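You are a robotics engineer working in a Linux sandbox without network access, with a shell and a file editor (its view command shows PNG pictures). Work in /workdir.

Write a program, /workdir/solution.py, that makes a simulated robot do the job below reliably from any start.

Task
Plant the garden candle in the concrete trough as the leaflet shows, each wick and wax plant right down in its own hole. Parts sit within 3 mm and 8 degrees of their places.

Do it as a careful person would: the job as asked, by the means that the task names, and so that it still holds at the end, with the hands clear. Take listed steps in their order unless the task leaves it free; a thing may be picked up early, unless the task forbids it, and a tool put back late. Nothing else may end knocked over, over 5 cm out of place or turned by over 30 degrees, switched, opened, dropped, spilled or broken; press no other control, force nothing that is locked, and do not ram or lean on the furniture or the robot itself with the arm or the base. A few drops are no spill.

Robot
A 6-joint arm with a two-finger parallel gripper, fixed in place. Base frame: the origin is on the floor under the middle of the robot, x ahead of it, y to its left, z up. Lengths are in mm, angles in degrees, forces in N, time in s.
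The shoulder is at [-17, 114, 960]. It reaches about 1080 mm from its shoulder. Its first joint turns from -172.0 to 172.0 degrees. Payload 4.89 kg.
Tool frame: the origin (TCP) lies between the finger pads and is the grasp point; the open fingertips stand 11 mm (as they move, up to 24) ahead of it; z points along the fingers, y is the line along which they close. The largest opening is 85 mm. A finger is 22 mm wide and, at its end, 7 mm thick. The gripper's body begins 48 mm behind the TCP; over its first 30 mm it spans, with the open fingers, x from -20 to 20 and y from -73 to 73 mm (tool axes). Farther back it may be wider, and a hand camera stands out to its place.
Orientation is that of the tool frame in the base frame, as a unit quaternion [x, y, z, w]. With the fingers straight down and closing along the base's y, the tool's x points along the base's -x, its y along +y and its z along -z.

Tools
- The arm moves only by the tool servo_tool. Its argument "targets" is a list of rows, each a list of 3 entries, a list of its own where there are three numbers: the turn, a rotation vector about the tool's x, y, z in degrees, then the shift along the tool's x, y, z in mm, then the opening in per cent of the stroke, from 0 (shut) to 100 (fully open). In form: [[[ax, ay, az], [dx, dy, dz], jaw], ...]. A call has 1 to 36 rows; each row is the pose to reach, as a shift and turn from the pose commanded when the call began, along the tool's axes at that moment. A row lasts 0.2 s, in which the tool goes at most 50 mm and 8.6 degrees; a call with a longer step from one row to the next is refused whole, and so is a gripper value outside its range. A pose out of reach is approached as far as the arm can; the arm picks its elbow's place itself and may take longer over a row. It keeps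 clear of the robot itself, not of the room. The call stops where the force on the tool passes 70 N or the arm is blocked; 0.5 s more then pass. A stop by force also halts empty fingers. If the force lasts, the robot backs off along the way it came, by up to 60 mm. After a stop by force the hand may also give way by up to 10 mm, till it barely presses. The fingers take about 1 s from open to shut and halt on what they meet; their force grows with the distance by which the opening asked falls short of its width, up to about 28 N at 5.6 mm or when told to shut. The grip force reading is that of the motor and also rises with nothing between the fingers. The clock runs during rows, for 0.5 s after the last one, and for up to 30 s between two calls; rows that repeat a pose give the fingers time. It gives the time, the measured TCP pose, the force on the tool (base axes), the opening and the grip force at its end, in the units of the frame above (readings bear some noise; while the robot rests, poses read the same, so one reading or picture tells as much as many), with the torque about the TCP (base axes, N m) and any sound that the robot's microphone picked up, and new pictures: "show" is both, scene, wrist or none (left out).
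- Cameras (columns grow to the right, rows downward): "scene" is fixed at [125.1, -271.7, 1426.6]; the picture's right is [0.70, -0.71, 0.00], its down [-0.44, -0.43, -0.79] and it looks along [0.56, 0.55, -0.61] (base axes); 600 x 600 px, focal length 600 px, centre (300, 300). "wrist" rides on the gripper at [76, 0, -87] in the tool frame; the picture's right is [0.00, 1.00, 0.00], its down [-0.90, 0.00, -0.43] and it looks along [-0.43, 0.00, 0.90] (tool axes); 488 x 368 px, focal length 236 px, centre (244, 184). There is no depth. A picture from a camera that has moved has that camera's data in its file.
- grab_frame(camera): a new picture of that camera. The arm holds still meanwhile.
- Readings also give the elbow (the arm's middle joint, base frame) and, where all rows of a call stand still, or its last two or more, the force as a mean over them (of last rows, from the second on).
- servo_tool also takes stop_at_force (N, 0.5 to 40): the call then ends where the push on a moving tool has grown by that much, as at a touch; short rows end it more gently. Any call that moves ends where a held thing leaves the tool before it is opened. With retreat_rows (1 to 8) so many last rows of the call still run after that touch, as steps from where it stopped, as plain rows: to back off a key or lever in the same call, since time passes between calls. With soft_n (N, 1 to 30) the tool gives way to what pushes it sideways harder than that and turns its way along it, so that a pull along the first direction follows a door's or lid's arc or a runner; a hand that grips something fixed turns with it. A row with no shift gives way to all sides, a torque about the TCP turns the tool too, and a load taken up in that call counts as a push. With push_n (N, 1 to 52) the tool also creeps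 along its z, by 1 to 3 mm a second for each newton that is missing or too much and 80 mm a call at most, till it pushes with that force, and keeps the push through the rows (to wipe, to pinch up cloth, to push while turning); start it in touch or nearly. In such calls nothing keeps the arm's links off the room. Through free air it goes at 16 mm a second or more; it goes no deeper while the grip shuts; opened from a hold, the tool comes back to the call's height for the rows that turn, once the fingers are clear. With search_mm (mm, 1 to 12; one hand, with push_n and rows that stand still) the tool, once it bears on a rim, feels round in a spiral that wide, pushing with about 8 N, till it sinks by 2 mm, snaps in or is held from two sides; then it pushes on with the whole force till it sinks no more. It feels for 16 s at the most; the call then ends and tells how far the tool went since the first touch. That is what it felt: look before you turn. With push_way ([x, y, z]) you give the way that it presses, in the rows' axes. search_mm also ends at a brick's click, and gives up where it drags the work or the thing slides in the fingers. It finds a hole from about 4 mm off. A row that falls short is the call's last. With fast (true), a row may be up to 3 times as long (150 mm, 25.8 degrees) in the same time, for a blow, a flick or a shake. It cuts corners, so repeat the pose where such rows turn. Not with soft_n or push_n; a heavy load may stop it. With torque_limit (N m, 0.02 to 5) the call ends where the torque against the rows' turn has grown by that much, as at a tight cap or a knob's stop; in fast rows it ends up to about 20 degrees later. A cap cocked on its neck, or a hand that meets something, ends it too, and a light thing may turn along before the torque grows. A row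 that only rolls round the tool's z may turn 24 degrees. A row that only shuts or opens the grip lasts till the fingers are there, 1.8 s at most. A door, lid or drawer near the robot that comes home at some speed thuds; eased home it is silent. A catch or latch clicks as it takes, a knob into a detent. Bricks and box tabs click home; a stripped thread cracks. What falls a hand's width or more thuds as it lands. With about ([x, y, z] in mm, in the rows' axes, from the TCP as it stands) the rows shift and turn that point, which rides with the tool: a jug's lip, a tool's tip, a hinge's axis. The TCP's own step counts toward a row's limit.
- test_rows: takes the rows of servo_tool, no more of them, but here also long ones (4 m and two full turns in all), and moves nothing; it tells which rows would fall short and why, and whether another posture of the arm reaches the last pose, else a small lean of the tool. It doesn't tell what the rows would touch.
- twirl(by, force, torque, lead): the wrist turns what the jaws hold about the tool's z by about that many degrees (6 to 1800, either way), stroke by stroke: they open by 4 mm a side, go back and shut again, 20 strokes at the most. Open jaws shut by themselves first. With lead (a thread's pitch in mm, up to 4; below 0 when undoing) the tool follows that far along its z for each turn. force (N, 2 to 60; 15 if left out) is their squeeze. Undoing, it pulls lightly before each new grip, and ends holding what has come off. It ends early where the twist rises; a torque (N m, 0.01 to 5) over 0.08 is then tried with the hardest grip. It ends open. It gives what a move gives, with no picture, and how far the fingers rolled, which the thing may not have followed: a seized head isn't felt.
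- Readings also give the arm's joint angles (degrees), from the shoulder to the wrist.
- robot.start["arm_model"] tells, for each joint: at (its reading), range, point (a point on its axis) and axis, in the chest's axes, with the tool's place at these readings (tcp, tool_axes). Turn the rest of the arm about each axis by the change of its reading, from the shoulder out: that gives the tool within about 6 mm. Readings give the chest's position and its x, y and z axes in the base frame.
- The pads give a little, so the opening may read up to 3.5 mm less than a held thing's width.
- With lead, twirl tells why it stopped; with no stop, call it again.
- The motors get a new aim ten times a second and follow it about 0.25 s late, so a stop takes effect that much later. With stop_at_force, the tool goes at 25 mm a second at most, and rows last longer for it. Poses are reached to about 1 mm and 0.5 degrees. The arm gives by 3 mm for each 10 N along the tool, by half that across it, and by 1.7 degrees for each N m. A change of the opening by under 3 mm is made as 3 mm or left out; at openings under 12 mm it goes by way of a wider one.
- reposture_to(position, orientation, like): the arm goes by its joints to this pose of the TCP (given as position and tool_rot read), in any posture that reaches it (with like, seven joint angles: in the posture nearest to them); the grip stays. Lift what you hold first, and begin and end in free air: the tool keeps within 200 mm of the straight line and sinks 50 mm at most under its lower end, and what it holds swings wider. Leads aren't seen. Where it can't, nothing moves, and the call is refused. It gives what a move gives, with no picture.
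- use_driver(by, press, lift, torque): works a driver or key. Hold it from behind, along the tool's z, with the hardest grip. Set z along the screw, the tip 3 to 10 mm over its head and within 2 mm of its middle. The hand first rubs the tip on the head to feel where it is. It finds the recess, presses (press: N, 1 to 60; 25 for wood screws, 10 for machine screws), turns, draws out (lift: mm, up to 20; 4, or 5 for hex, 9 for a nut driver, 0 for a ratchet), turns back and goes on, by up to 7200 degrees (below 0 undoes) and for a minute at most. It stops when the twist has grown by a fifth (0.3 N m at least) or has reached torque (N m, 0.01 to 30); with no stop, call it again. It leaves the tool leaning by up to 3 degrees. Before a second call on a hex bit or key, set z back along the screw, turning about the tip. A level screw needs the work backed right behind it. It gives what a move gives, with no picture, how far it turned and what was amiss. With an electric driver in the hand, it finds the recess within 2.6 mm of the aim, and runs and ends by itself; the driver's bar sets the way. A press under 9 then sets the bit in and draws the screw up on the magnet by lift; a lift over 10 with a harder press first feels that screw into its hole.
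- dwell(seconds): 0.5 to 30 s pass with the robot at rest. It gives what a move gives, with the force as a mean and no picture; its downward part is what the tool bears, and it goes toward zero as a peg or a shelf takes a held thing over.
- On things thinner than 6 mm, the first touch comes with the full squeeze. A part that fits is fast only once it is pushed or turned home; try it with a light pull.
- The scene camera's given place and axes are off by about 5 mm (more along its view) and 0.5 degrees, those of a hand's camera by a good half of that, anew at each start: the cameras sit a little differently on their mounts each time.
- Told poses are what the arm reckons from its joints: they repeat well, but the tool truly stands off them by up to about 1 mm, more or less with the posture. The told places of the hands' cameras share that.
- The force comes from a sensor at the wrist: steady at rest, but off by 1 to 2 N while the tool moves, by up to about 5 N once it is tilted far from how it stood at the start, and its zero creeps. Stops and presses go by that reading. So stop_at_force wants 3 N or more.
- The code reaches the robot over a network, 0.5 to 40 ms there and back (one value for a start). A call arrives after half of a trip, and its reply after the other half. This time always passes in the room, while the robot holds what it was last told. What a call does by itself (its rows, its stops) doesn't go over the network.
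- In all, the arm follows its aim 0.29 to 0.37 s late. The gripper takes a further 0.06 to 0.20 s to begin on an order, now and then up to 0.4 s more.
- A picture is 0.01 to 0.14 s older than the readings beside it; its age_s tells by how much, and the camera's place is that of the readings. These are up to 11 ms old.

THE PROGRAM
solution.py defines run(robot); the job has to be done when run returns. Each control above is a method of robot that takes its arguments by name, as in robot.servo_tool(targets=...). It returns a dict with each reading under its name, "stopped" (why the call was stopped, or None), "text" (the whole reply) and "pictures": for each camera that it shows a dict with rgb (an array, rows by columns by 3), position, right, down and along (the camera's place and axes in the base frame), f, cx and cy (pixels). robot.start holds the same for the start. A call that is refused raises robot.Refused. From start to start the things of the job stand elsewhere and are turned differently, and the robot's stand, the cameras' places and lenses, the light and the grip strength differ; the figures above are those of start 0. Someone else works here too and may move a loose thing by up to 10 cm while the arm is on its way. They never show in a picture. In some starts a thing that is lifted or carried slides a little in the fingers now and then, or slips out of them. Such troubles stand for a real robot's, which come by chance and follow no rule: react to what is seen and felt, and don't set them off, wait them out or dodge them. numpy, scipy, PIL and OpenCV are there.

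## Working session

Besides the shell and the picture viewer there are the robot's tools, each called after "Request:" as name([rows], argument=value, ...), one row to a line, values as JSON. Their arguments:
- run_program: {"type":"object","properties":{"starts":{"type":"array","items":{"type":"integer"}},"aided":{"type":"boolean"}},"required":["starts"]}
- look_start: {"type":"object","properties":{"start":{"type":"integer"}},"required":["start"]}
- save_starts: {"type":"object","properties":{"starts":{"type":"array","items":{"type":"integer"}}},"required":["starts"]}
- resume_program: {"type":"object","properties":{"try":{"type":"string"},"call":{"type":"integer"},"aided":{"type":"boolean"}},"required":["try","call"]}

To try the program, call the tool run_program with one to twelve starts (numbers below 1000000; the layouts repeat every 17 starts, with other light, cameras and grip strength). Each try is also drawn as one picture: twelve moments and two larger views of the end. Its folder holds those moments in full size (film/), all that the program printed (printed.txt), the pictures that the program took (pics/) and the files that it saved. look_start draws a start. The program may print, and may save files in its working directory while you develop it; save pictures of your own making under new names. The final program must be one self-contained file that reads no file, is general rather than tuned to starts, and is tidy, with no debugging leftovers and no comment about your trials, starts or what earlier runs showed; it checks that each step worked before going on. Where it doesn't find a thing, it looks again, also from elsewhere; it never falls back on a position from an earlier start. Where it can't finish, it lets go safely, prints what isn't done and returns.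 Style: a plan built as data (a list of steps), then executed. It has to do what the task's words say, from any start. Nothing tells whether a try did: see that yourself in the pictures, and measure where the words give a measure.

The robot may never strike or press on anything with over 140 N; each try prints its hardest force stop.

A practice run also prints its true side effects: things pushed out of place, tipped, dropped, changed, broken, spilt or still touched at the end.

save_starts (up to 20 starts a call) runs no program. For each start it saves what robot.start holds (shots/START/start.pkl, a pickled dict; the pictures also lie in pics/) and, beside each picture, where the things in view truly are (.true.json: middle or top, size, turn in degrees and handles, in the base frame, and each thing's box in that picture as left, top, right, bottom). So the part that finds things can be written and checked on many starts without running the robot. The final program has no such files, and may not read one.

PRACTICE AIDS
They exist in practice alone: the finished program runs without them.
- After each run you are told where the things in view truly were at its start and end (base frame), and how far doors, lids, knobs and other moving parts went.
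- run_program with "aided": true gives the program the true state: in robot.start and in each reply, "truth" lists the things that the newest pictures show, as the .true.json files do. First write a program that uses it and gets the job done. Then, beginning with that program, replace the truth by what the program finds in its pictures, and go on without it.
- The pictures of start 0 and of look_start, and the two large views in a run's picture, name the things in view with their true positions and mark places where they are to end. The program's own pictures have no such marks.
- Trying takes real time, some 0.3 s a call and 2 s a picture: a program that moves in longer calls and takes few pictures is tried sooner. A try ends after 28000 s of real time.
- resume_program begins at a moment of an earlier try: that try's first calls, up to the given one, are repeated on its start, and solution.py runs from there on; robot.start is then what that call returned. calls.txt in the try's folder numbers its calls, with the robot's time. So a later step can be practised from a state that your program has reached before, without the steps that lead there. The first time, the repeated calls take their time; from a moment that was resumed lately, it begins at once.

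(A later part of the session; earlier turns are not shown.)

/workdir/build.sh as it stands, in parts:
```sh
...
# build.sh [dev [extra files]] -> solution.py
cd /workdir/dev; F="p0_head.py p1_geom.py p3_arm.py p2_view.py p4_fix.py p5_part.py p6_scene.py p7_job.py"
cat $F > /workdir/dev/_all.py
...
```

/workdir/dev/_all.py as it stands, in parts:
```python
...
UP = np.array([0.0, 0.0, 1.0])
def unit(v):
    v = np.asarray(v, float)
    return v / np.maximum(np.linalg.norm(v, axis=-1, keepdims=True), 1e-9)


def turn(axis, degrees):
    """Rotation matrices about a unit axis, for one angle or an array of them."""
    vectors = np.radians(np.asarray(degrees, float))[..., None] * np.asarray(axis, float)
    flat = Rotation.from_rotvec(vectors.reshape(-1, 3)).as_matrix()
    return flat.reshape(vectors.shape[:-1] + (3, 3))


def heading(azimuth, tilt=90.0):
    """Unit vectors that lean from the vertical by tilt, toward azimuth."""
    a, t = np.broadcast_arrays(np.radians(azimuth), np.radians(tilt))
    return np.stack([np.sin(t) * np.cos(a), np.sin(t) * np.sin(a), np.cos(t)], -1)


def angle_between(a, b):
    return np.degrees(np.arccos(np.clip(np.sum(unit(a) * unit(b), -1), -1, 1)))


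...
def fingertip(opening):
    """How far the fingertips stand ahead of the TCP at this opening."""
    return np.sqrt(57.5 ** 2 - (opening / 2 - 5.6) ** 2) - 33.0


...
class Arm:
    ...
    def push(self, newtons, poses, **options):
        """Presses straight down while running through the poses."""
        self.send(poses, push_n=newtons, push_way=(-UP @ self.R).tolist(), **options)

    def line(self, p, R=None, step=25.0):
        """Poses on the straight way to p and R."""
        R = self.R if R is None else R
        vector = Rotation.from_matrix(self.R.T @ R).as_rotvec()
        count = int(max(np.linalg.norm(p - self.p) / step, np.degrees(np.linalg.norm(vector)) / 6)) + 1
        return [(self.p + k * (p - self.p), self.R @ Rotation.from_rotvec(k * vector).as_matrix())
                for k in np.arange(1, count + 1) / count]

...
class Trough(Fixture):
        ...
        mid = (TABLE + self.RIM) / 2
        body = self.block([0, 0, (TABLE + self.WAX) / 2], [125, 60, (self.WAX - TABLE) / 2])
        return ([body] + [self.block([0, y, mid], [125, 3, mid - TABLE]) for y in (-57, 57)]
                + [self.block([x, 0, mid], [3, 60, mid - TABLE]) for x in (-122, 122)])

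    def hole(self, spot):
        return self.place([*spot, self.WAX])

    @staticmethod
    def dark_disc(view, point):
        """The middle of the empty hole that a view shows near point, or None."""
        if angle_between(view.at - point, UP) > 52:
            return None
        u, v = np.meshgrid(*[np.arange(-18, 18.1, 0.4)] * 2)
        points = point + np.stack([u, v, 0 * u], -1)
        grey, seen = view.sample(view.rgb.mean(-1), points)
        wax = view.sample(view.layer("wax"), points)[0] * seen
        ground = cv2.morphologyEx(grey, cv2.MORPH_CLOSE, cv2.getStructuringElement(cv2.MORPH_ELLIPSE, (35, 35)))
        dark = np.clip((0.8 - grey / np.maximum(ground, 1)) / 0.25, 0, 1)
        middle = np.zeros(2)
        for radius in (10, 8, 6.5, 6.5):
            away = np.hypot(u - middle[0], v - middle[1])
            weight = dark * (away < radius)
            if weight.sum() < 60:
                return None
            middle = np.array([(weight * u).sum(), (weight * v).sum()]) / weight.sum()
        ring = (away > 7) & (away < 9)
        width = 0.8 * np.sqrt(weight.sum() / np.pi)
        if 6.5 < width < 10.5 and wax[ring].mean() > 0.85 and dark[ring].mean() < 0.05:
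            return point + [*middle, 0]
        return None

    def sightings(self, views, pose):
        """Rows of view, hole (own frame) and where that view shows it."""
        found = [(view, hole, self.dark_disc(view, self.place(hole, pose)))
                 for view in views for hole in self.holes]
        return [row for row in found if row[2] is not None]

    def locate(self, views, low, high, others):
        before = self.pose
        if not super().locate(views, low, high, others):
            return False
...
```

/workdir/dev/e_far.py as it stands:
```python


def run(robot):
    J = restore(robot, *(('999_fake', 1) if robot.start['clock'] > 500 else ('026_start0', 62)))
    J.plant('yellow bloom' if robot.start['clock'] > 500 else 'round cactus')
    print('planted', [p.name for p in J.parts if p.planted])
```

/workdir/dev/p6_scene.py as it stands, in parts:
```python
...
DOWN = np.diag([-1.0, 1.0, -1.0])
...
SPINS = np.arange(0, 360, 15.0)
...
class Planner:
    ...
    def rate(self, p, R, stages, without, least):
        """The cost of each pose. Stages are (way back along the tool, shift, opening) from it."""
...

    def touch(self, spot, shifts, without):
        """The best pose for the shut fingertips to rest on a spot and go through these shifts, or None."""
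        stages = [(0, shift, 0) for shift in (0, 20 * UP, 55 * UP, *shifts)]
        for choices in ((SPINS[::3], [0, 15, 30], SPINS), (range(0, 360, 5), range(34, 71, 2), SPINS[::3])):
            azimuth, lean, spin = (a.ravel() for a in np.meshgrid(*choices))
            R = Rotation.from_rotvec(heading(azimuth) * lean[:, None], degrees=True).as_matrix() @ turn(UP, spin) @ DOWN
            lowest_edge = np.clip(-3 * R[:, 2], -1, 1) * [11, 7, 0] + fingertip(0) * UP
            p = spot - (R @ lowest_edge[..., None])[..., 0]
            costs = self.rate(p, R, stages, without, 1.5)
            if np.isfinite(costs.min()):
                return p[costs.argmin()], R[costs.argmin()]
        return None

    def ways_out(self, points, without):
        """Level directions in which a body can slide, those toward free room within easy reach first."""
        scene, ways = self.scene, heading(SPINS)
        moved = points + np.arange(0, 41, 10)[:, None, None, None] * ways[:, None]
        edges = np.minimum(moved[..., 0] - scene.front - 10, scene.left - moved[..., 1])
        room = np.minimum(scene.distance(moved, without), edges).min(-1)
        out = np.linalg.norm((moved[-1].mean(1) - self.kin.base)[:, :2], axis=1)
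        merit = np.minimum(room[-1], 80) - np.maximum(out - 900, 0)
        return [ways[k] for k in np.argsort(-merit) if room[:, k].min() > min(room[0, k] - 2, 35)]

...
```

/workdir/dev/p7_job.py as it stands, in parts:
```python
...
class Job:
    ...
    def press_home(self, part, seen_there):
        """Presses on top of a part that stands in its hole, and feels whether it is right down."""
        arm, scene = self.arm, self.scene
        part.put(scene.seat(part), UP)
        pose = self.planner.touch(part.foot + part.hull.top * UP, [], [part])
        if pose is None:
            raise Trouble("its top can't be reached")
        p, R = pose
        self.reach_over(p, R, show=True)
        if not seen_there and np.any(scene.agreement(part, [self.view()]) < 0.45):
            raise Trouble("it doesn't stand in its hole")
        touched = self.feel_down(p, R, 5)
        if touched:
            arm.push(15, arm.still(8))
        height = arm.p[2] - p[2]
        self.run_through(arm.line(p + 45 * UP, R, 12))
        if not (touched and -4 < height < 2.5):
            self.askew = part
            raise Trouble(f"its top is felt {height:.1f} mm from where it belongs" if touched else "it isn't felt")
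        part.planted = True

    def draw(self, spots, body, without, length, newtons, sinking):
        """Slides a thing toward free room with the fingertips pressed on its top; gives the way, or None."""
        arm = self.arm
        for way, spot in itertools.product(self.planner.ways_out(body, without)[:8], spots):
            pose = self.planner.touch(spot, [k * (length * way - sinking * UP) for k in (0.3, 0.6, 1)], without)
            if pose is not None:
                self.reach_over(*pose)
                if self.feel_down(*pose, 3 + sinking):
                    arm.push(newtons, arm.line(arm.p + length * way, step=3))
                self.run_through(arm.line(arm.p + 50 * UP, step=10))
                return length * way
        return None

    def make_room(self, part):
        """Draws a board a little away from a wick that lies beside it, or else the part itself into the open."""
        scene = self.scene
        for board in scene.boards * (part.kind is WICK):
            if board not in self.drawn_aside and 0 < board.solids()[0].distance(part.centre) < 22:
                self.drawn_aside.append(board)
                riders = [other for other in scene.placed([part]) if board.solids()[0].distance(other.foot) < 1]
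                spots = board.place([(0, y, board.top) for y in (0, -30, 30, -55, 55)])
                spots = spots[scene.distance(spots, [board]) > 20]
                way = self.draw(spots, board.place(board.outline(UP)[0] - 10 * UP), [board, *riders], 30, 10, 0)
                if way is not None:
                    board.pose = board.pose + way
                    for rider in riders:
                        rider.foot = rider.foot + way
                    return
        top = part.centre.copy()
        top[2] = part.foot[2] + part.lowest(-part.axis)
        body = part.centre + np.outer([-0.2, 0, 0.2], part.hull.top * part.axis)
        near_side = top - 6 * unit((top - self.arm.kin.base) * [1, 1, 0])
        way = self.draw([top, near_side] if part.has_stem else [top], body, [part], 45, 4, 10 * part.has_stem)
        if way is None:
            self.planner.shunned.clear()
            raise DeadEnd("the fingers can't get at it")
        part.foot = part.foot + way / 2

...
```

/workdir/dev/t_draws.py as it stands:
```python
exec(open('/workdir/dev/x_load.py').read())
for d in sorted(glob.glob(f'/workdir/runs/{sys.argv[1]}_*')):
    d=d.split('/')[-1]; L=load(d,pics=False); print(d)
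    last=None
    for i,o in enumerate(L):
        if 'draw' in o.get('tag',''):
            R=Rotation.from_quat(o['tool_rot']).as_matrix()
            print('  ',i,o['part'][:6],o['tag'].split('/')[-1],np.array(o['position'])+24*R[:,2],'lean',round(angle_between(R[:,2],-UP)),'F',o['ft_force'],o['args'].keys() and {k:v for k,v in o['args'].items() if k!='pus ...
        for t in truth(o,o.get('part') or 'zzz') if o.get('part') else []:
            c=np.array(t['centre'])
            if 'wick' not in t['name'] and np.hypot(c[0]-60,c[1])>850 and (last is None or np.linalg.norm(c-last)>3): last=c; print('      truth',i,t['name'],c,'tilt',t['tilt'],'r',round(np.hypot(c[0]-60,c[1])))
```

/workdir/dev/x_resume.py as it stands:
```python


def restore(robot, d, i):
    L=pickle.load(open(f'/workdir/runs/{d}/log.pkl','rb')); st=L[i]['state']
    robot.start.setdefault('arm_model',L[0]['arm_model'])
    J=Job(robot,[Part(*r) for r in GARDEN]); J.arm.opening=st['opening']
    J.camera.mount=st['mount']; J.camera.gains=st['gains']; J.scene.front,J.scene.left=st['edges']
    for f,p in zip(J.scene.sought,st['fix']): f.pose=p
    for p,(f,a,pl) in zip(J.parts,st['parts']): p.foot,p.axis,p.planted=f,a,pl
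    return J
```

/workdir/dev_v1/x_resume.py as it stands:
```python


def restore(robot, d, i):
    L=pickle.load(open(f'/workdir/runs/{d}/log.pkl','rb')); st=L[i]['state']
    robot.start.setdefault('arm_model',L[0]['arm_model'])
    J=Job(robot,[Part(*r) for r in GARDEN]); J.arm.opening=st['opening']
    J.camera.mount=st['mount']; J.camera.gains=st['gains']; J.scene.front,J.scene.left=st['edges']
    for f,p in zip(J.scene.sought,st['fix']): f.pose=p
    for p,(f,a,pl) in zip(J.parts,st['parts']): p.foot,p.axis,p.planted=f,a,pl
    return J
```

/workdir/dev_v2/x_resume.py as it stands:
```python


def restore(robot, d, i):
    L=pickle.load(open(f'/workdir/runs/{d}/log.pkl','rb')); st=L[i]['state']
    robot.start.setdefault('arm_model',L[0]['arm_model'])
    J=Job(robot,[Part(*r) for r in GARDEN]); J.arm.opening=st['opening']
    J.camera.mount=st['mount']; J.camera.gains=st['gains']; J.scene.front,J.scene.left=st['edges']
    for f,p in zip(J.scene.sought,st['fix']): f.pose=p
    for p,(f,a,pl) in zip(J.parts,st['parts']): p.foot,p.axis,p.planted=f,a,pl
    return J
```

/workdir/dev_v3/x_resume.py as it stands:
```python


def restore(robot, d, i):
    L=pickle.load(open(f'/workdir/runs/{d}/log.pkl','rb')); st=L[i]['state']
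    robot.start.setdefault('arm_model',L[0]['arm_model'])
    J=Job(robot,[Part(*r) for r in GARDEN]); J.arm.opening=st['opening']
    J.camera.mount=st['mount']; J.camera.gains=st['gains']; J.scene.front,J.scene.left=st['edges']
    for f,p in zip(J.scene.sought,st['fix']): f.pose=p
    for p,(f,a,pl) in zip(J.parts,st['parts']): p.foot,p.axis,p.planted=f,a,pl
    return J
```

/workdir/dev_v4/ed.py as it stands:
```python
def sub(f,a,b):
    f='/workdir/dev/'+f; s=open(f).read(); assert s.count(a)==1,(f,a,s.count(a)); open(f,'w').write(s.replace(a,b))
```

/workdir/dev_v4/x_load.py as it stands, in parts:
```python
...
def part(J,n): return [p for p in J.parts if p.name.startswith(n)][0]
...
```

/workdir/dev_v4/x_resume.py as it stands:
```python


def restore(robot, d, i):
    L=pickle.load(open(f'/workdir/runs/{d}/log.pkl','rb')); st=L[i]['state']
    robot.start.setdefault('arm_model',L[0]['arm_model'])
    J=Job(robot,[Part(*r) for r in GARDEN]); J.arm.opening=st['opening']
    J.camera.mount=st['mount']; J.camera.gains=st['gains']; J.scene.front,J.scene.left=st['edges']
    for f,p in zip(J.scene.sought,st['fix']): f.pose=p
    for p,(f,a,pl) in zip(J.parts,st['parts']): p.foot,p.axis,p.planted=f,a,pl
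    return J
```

```bash
cd /workdir && python - <<'E' && ./build.sh dev && time OMP_NUM_THREADS=1 python dev/t_reach.py '.D' && OMP_NUM_THREADS=1 python dev/t_far.py | grep -v "^    "; awk 'length>120' dev/_all.py; grep -n "def righted" -A32 dev/p6_scene.py
exec(open('dev/ed.py').read())
s=open('dev/p6_scene.py').read()
a=s.index('    def touch(self'); b=s.index('    def ways_out(')
s=s[:a]+'''    @staticmethod
    def stroked(p, R, shift, share=1.0):
        """The pose after this share of a stroke, in which the fingertips go by shift and a leaning hand rises."""
        z = R[..., 2]
        rising = unit(np.cross(z, -UP)) * (0.2 * share * angle_between(z, -UP))[..., None]
        R = Rotation.from_rotvec(rising, degrees=True).as_matrix() @ R
        return p + share * shift + fingertip(0) * (z - R[..., 2]), R

    def touch(self, spot, without, stroke=None):
        """The best pose for the shut fingertips to rest on a spot and make a stroke from there, or None."""
        for choices in ((SPINS[::3], [0, 15, 30], SPINS), (range(0, 360, 5), range(34, 71, 2), SPINS[::3])):
            azimuth, lean, spin = (a.ravel() for a in np.meshgrid(*choices))
            R = Rotation.from_rotvec(heading(azimuth) * lean[:, None], degrees=True).as_matrix() @ turn(UP, spin) @ DOWN
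            lowest_edge = np.clip(-3 * R[:, 2], -1, 1) * [11, 7, 0] + fingertip(0) * UP
            p = spot - (R @ lowest_edge[..., None])[..., 0]
            costs = self.rate(p, R, [(0, up * UP, 0) for up in (0, 20, 55)], without, 1.5)
            for share in () if stroke is None else (0.3, 0.6, 1):
                live = np.isfinite(costs)
                if live.any():
                    later = self.rate(*self.stroked(p[live], R[live], stroke, share), [(0, 0, 0)], without, 1.5)
                    costs[live] = np.maximum(costs[live], later)
            if np.isfinite(costs.min()):
                return p[costs.argmin()], R[costs.argmin()]
        return None

'''+s[b:]
open('dev/p6_scene.py','w').write(s)
sub('p7_job.py',"self.planner.touch(part.foot + part.hull.top * UP, [], [part])","self.planner.touch(part.foot + part.hull.top * UP, [part])")
sub('p7_job.py',"self.planner.touch(spot, [k * (length * way - sinking * UP) for k in (0.3, 0.6, 1)], without)","self.planner.touch(spot, without, length * way - sinking * UP)")
sub('p7_job.py',"arm.push(newtons, arm.line(arm.p + length * way, step=3))","arm.push(newtons, arm.line(*Planner.stroked(arm.p, arm.R, length * way), step=3))")
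sub('p7_job.py',"""        near_side = top - 6 * unit((top - self.arm.kin.base) * [1, 1, 0])
        way = self.draw([top, near_side] if part.has_stem else [top], body, [part], 45, 4, 10 * part.has_stem)
""","""        spots = top + np.outer([0, 0.25, 0.5], part.hull.radius * unit((self.arm.kin.base - top) * [1, 1, 0]))
        way = self.draw(spots, body, [part], 45, 4, 10 * part.has_stem)
""")
E
```

```text
1861 ../solution.py
0 round cactus 55 0 [1020.  509.  760.] 175 1086 72 D
0 round cactus 55 30 [1006.  533.  760.] 175 1086 97 D
0 round cactus 55 60 [981. 548. 760.] 175 1072 115 D
0 round cactus 55 330 [1020.  480.  760.] 175 1073 44 D
0 round cactus 100 0 [1067.  495.  760.] 175 1122 65 .
0 round cactus 100 30 [1053.  545.  760.] 175 1133 111 .
0 round cactus 100 60 [1017.  581.  760.] 175 1119 144 .
0 round cactus 100 90 [967. 595. 760.] 175 1084 133 D
0 round cactus 100 330 [1053.  445.  760.] 175 1088 14 D
6 round cactus 100 330 [980. 342. 768.] 0 981 14 D
8 yellow bloom 100 30 [966. 546. 755.] 131 1058 143 D
8 yellow bloom 100 300 [929. 410. 755.] 131 961 11 D
13 yellow bloom 55 0 [932. 637. 758.] 50 1080 81 D
13 yellow bloom 55 30 [918. 662. 758.] 50 1083 108 .
13 yellow bloom 55 60 [893. 676. 758.] 50 1073 126 D
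13 yellow bloom 55 300 [918. 584. 758.] 50 1038 31 D
13 yellow bloom 55 330 [932. 609. 758.] 50 1063 53 D
13 yellow bloom 100 0 [979. 623. 758.] 50 1110 68 .
13 yellow bloom 100 30 [966. 673. 758.] 50 1128 115 .
13 yellow bloom 100 60 [929. 709. 758.] 50 1122 153 .
13 yellow bloom 100 90 [879. 723. 758.] 50 1092 160 .
13 yellow bloom 100 330 [966. 573. 758.] 50 1071 18 .
14 purple rosette 100 30 [908.   8. 756.] 132 848 20 .
16 orange rosette 55 330 [937. 473. 765.] 0 996 6 D
16 orange rosette 100 0 [984. 487. 765.] 0 1044 21 D
16 orange rosette 100 30 [970. 537. 765.] 0 1057 70 r
{'H': 0, 'r': 1, 'D': 15, '.': 10}
0 round cactus (1025, 483) r 1079 D ['left ', 'right']
0 round cactus (1006, 533) r 1086 D ['left ', 'right']
0 round cactus (967, 595) r 1085 D ['left ', 'right']
0 round cactus (1053, 445) r 1088 . ['left ', 'right']
13 yellow bloom (877, 698) r 1075 D ['left ', 'right', 'tall ', 'purpl', 'round', 'orang', 'pink ', 'teal ']
13 yellow bloom (932, 609) r 1064 D ['left ', 'right', 'tall ', 'purpl', 'round', 'orang', 'pink ', 'teal ']
13 yellow bloom (932, 637) r 1080 D ['left ', 'right', 'tall ', 'purpl', 'round', 'orang', 'pink ', 'teal ']
13 yellow bloom (879, 723) r 1092 . ['left ', 'right', 'tall ', 'purpl', 'round', 'orang', 'pink ', 'teal ']
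13 yellow bloom (966, 573) r 1072 . ['left ', 'right', 'tall ', 'purpl', 'round', 'orang', 'pink ', 'teal ']
14 purple rosette (908, 8) r 848 . ['left ', 'right']
real	0m16.204s
user	0m28.417s
sys	0m1.356s
```

```bash
cd /workdir && ./build.sh dev x_resume.py e_far.py
```

```text
1877 ../solution.py
```

Request:
resume_program(try="026_start0", call=62, aided=true)

```text
start 0: the program ran to its end; ended at 390 s after 80 calls; force stops 0; side effects: none; picture: runs/030_start0/film.png
truly, at the start (base frame, mm): concrete candle trough middle [816.0, 220.0, 763.0], turned -95.0 degrees; tall wax cactus middle [687.0, 313.0, 775.0], turned 107.0 degrees; purple wax rosette middle [606.0, -72.0, 759.0], turned 71.0 degrees; round wax cactus middle [966.0, 495.0, 764.0], turned -84.0 degrees; orange wax rosette middle [646.0, 401.0, 759.0], turned -171.0 degrees; pink wax bloom middle [589.0, 205.0, 759.0], turned 123.0 degrees; teal wax rosette middle [745.0, -61.0, 756.0], turned -35.0 degrees; yellow wax bloom middle [659.0, 195.0, 759.0], turned -174.0 degrees; wooden tube wick middle [733.0, 532.0, 771.0], turned -84.0 degrees; wooden tube wick middle [739.0, 475.0, 771.0], turned -84.0 degrees; plant board middle [736.0, 504.0, 750.0], turned -84.0 degrees
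truly, at the end (base frame, mm): concrete candle trough middle [816.0, 220.0, 763.0], turned -95.0 degrees; tall wax cactus middle [687.0, 313.0, 775.0], turned 107.0 degrees; purple wax rosette middle [606.0, -72.0, 759.0], turned 71.0 degrees; round wax cactus middle [841.0, 192.0, 792.0], turned 60.0 degrees; orange wax rosette middle [646.0, 401.0, 759.0], turned -171.0 degrees; pink wax bloom middle [589.0, 205.0, 759.0], turned 123.0 degrees; teal wax rosette middle [745.0, -61.0, 756.0], turned -35.0 degrees; yellow wax bloom middle [659.0, 195.0, 759.0], turned -174.0 degrees; wooden tube wick middle [798.0, 175.0, 792.0], turned -113.0 degrees; wooden tube wick middle [807.0, 268.0, 792.0], turned -103.0 degrees; garden candle leaflet middle [1062.0, 189.0, 873.0], turned -104.0 degrees; plant board middle [778.0, 9.0, 750.0], turned -95.0 degrees; plant board middle [736.0, 504.0, 750.0], turned -84.0 degrees; blue taper box middle [698.0, -150.0, 753.0], turned 2.0 degrees; white votive box middle [858.0, -205.0, 760.0], turned -82.0 degrees
>> planted ['left wick', 'right wick', 'round cactus']
```

Request:
resume_program(try="025_start5113", call=271, aided=true)

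```text
start 5113: the program ran to its end; ended at 873 s after 50 calls; force stops 0; side effects: none; picture: runs/031_start5113/film.png
truly, at the start (base frame, mm): concrete candle trough middle [723.0, 309.0, 763.0], turned -91.0 degrees; tall wax cactus middle [844.0, 280.0, 775.0], turned 103.0 degrees; purple wax rosette middle [582.0, 134.0, 759.0], turned -144.0 degrees; round wax cactus middle [581.0, 349.0, 764.0], turned -66.0 degrees; orange wax rosette middle [566.0, 425.0, 759.0], turned -118.0 degrees; pink wax bloom middle [592.0, -56.0, 758.0], turned 86.0 degrees; teal wax rosette middle [739.0, -50.0, 760.0], turned 137.0 degrees; yellow wax bloom middle [880.0, 622.0, 759.0], turned 107.0 degrees; wooden tube wick middle [711.0, 541.0, 771.0], turned -89.0 degrees; wooden tube wick middle [711.0, 483.0, 771.0], turned -89.0 degrees; plant board middle [728.0, 57.0, 750.0], turned -102.0 degrees; blue taper box middle [648.0, -100.0, 753.0], turned 2.0 degrees; pink melt box middle [623.0, -185.0, 757.0], turned -4.0 degrees
truly, at the end (base frame, mm): concrete candle trough middle [723.0, 309.0, 763.0], turned -91.0 degrees; purple wax rosette middle [751.0, 336.0, 787.0], turned -143.0 degrees; round wax cactus middle [750.0, 281.0, 792.0], turned 9.0 degrees; orange wax rosette middle [749.0, 229.0, 787.0], turned 77.0 degrees; pink wax bloom middle [699.0, 402.0, 787.0], turned 150.0 degrees; teal wax rosette middle [697.0, 310.0, 787.0], turned -75.0 degrees; yellow wax bloom middle [696.0, 216.0, 787.0], turned -120.0 degrees; wooden tube wick middle [709.0, 262.0, 792.0], turned -89.0 degrees; wooden tube wick middle [710.0, 356.0, 792.0], turned -119.0 degrees; plant board middle [728.0, 57.0, 750.0], turned -102.0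 degrees; plant board middle [711.0, 512.0, 750.0], turned -89.0 degrees; garden candle leaflet middle [1011.0, 331.0, 873.0], turned -80.0 degrees; blue taper box middle [648.0, -100.0, 753.0], turned 2.0 degrees; white votive box middle [808.0, -155.0, 760.0], turned -82.0 degrees; pink melt box middle [623.0, -185.0, 757.0], turned -4.0 degrees
>> planted ['left wick', 'right wick', 'tall cactus', 'purple rosette', 'round cactus', 'orange rosette', 'pink bloom', 'teal rosette', 'yellow bloom']
```

```bash
cd /workdir && python dev/t_draws.py 030; python dev/t_draws.py 031; grep -h ">>" runs/03[01]_*/trace.txt
```

```text
030_start0
      truth 1 round wax cactus [1025.  483.  759.] tilt 122 r 1079
   6 round  reach_over [1027.1  489.   840.1] lean 46 F [1.4, -1.3, 1.5] dict_keys([]) 
   7 round  feel_down [1025.9  488.7  798.7] lean 46 F [1.2, -1.5, 2.1] dict_keys([]) 
   8 round  feel_down [1027.1  488.9  782.4] lean 46 F [1.6, -1.4, 2.8] {'stop_at_force': 4} stopped in row 12: the force on the tool
   9 round  draw [987.7 511.2 775.5] lean 37 F [1.7, -1.3, 1.4] {'push_n': 4} 
      truth 9 round wax cactus [1016.  488.  756.] tilt 90 r 1073
   10 round  draw [988.1 511.4 825.3] lean 37 F [1.0, -1.1, 1.1] dict_keys([]) 
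   16 round  reach_over [1024.9  486.   835.1] lean 44 F [1.6, -1.2, 1.7] dict_keys([]) 
   17 round  feel_down [1024.6  486.6  794.8] lean 44 F [1.8, -1.0, 2.0] dict_keys([]) 
   18 round  feel_down [1025.4  486.9  776.7] lean 44 F [1.6, -1.2, 3.4] {'stop_at_force': 4} stopped in row 12: the force on the tool
   19 round  draw [980.9 498.5 771.7] lean 35 F [1.3, -1.2, 1.2] {'push_n': 4} 
   20 round  draw [981.3 498.2 821.7] lean 35 F [1.3, -1.2, 1.2] dict_keys([]) 
   27 round  reach_over [1022.8  486.1  835.4] lean 44 F [1.3, -0.5, 1.4] dict_keys([]) 
   28 round  feel_down [1023.8  487.7  794.2] lean 44 F [1.4, -0.9, 1.9] dict_keys([]) 
   29 round  feel_down [1023.2  487.3  776.8] lean 44 F [0.9, -1.1, 3.3] {'stop_at_force': 4} stopped in row 12: the force on the tool
   30 round  draw [979.6 499.2 775. ] lean 35 F [1.5, -0.6, 1.1] {'push_n': 4} 
      truth 30 round wax cactus [1008.  490.  757.] tilt 90 r 1067
   31 round  draw [979.2 498.9 824.8] lean 35 F [1.1, -0.6, 0.9] dict_keys([]) 
   37 round  reach_over [1018.1  488.   835.4] lean 44 F [0.9, -0.9, 1.2] dict_keys([]) 
   38 round  feel_down [1018.1  489.7  794. ] lean 44 F [1.2, -0.8, 2.0] dict_keys([]) 
   39 round  feel_down [1017.6  488.7  777. ] lean 44 F [1.9, -0.9, 2.8] {'stop_at_force': 4} stopped in row 12: the force on the tool
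   40 round  draw [972.7 488.5 774.4] lean 35 F [1.6, -0.8, 1.6] {'push_n': 4} 
      truth 40 round wax cactus [993. 446. 757.] tilt 90 r 1034
   41 round  draw [972.6 488.7 824.4] lean 35 F [1.0, -0.9, 1.2] dict_keys([]) 
      truth 52 round wax cactus [993. 446. 792.] tilt 90 r 1034
031_start5113
      truth 1 yellow wax bloom [877. 698. 759.] tilt 132 r 1075
   6 yellow reach_over [882.2 701.8 834.1] lean 47 F [0.1, 0.0, -1.0] dict_keys([]) 
   7 yellow reach_over [883.9 703.1 837.2] lean 48 F [0.5, -0.1, -1.7] dict_keys([]) 
   8 yellow feel_down [883.8 704.  797.5] lean 48 F [0.2, -0.1, -0.4] dict_keys([]) 
   9 yellow feel_down [884.3 703.5 776.6] lean 48 F [0.3, -0.1, 0.2] {'stop_at_force': 4} stopped in row 13: the force on the tool
   10 yellow draw [851.9 671.  764.1] lean 38 F [0.6, -0.4, -0.2] {'push_n': 4} 
      truth 10 yellow wax bloom [859. 689. 757.] tilt 90 r 1055
   11 yellow draw [851.9 671.2 814. ] lean 38 F [0.6, 0.2, -0.7] dict_keys([]) 
      truth 23 yellow wax bloom [861. 687. 790.] tilt 90 r 1055
>> move round cactus [1026.7  481.8  757.1] tilt 121.0 DRAW
>> move round cactus [1018.1  486.8  757.3] tilt 88.0 DRAW
>> move round cactus [1016.5  487.2  757.1] tilt 89.0 DRAW
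>> move round cactus [1010.8  489.1  757.1] tilt 89.0 DRAW
>> move round cactus [996.1 446.  757.3] tilt 88.0 k 168  rest 90.0
>> move round cactus [621.1 280.5 757.3] tilt 88.0 k 43  rest None
>> press height -1.2
>> planted ['left wick', 'right wick', 'round cactus']
>> move yellow bloom [876.8 700.7 755.3] tilt 133.0 DRAW
>> move yellow bloom [860.6 691.7 757.2] tilt 88.0 k 174  rest 62.0
>> move yellow bloom [575.9 141.7 757.4] tilt 56.0 k 63  rest None
>> press height -0.9
>> planted ['left wick', 'right wick', 'tall cactus', 'purple rosette', 'round cactus', 'orange rosette', 'pink bloom', 'teal rosette', 'yellow bloom']
```

```bash
cd /workdir && cat build.sh && ./build.sh && rm -rf dev_v5 && cp -r dev dev_v5 && wc solution.py && grep -n "print(\|open(\|truth\|pickle" solution.py; awk 'length>120' solution.py | wc -l; python -m pyflakes solution.py 2>&1 | head
```

```text
#!/bin/bash
# build.sh [dev [extra files]] -> solution.py
cd /workdir/dev; F="p0_head.py p1_geom.py p3_arm.py p2_view.py p4_fix.py p5_part.py p6_scene.py p7_job.py"
cat $F > /workdir/dev/_all.py
if [ "$1" = dev ]; then shift; cat $F "$@" x_log.py > ../solution.py; else cat $F > ../solution.py; fi
python -m py_compile ../solution.py && wc -l ../solution.py
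1817 ../solution.py
 1817 10577 87741 solution.py
1709:                print(f"{part.name}: {trouble}")
1815:            print(f"Stopped in {step.__name__}: {trouble}")
1817:    print("Not done: " + ", ".join(missing) if missing else "All wicks and plants are in their holes.")
0
python3.13: No module named pyflakes
```

```bash
cd /workdir; ls
```

```text
__pycache__
build.sh
dev
dev_v1
dev_v2
dev_v3
dev_v4
dev_v5
pics
runs
shots
solution.py
start0
```

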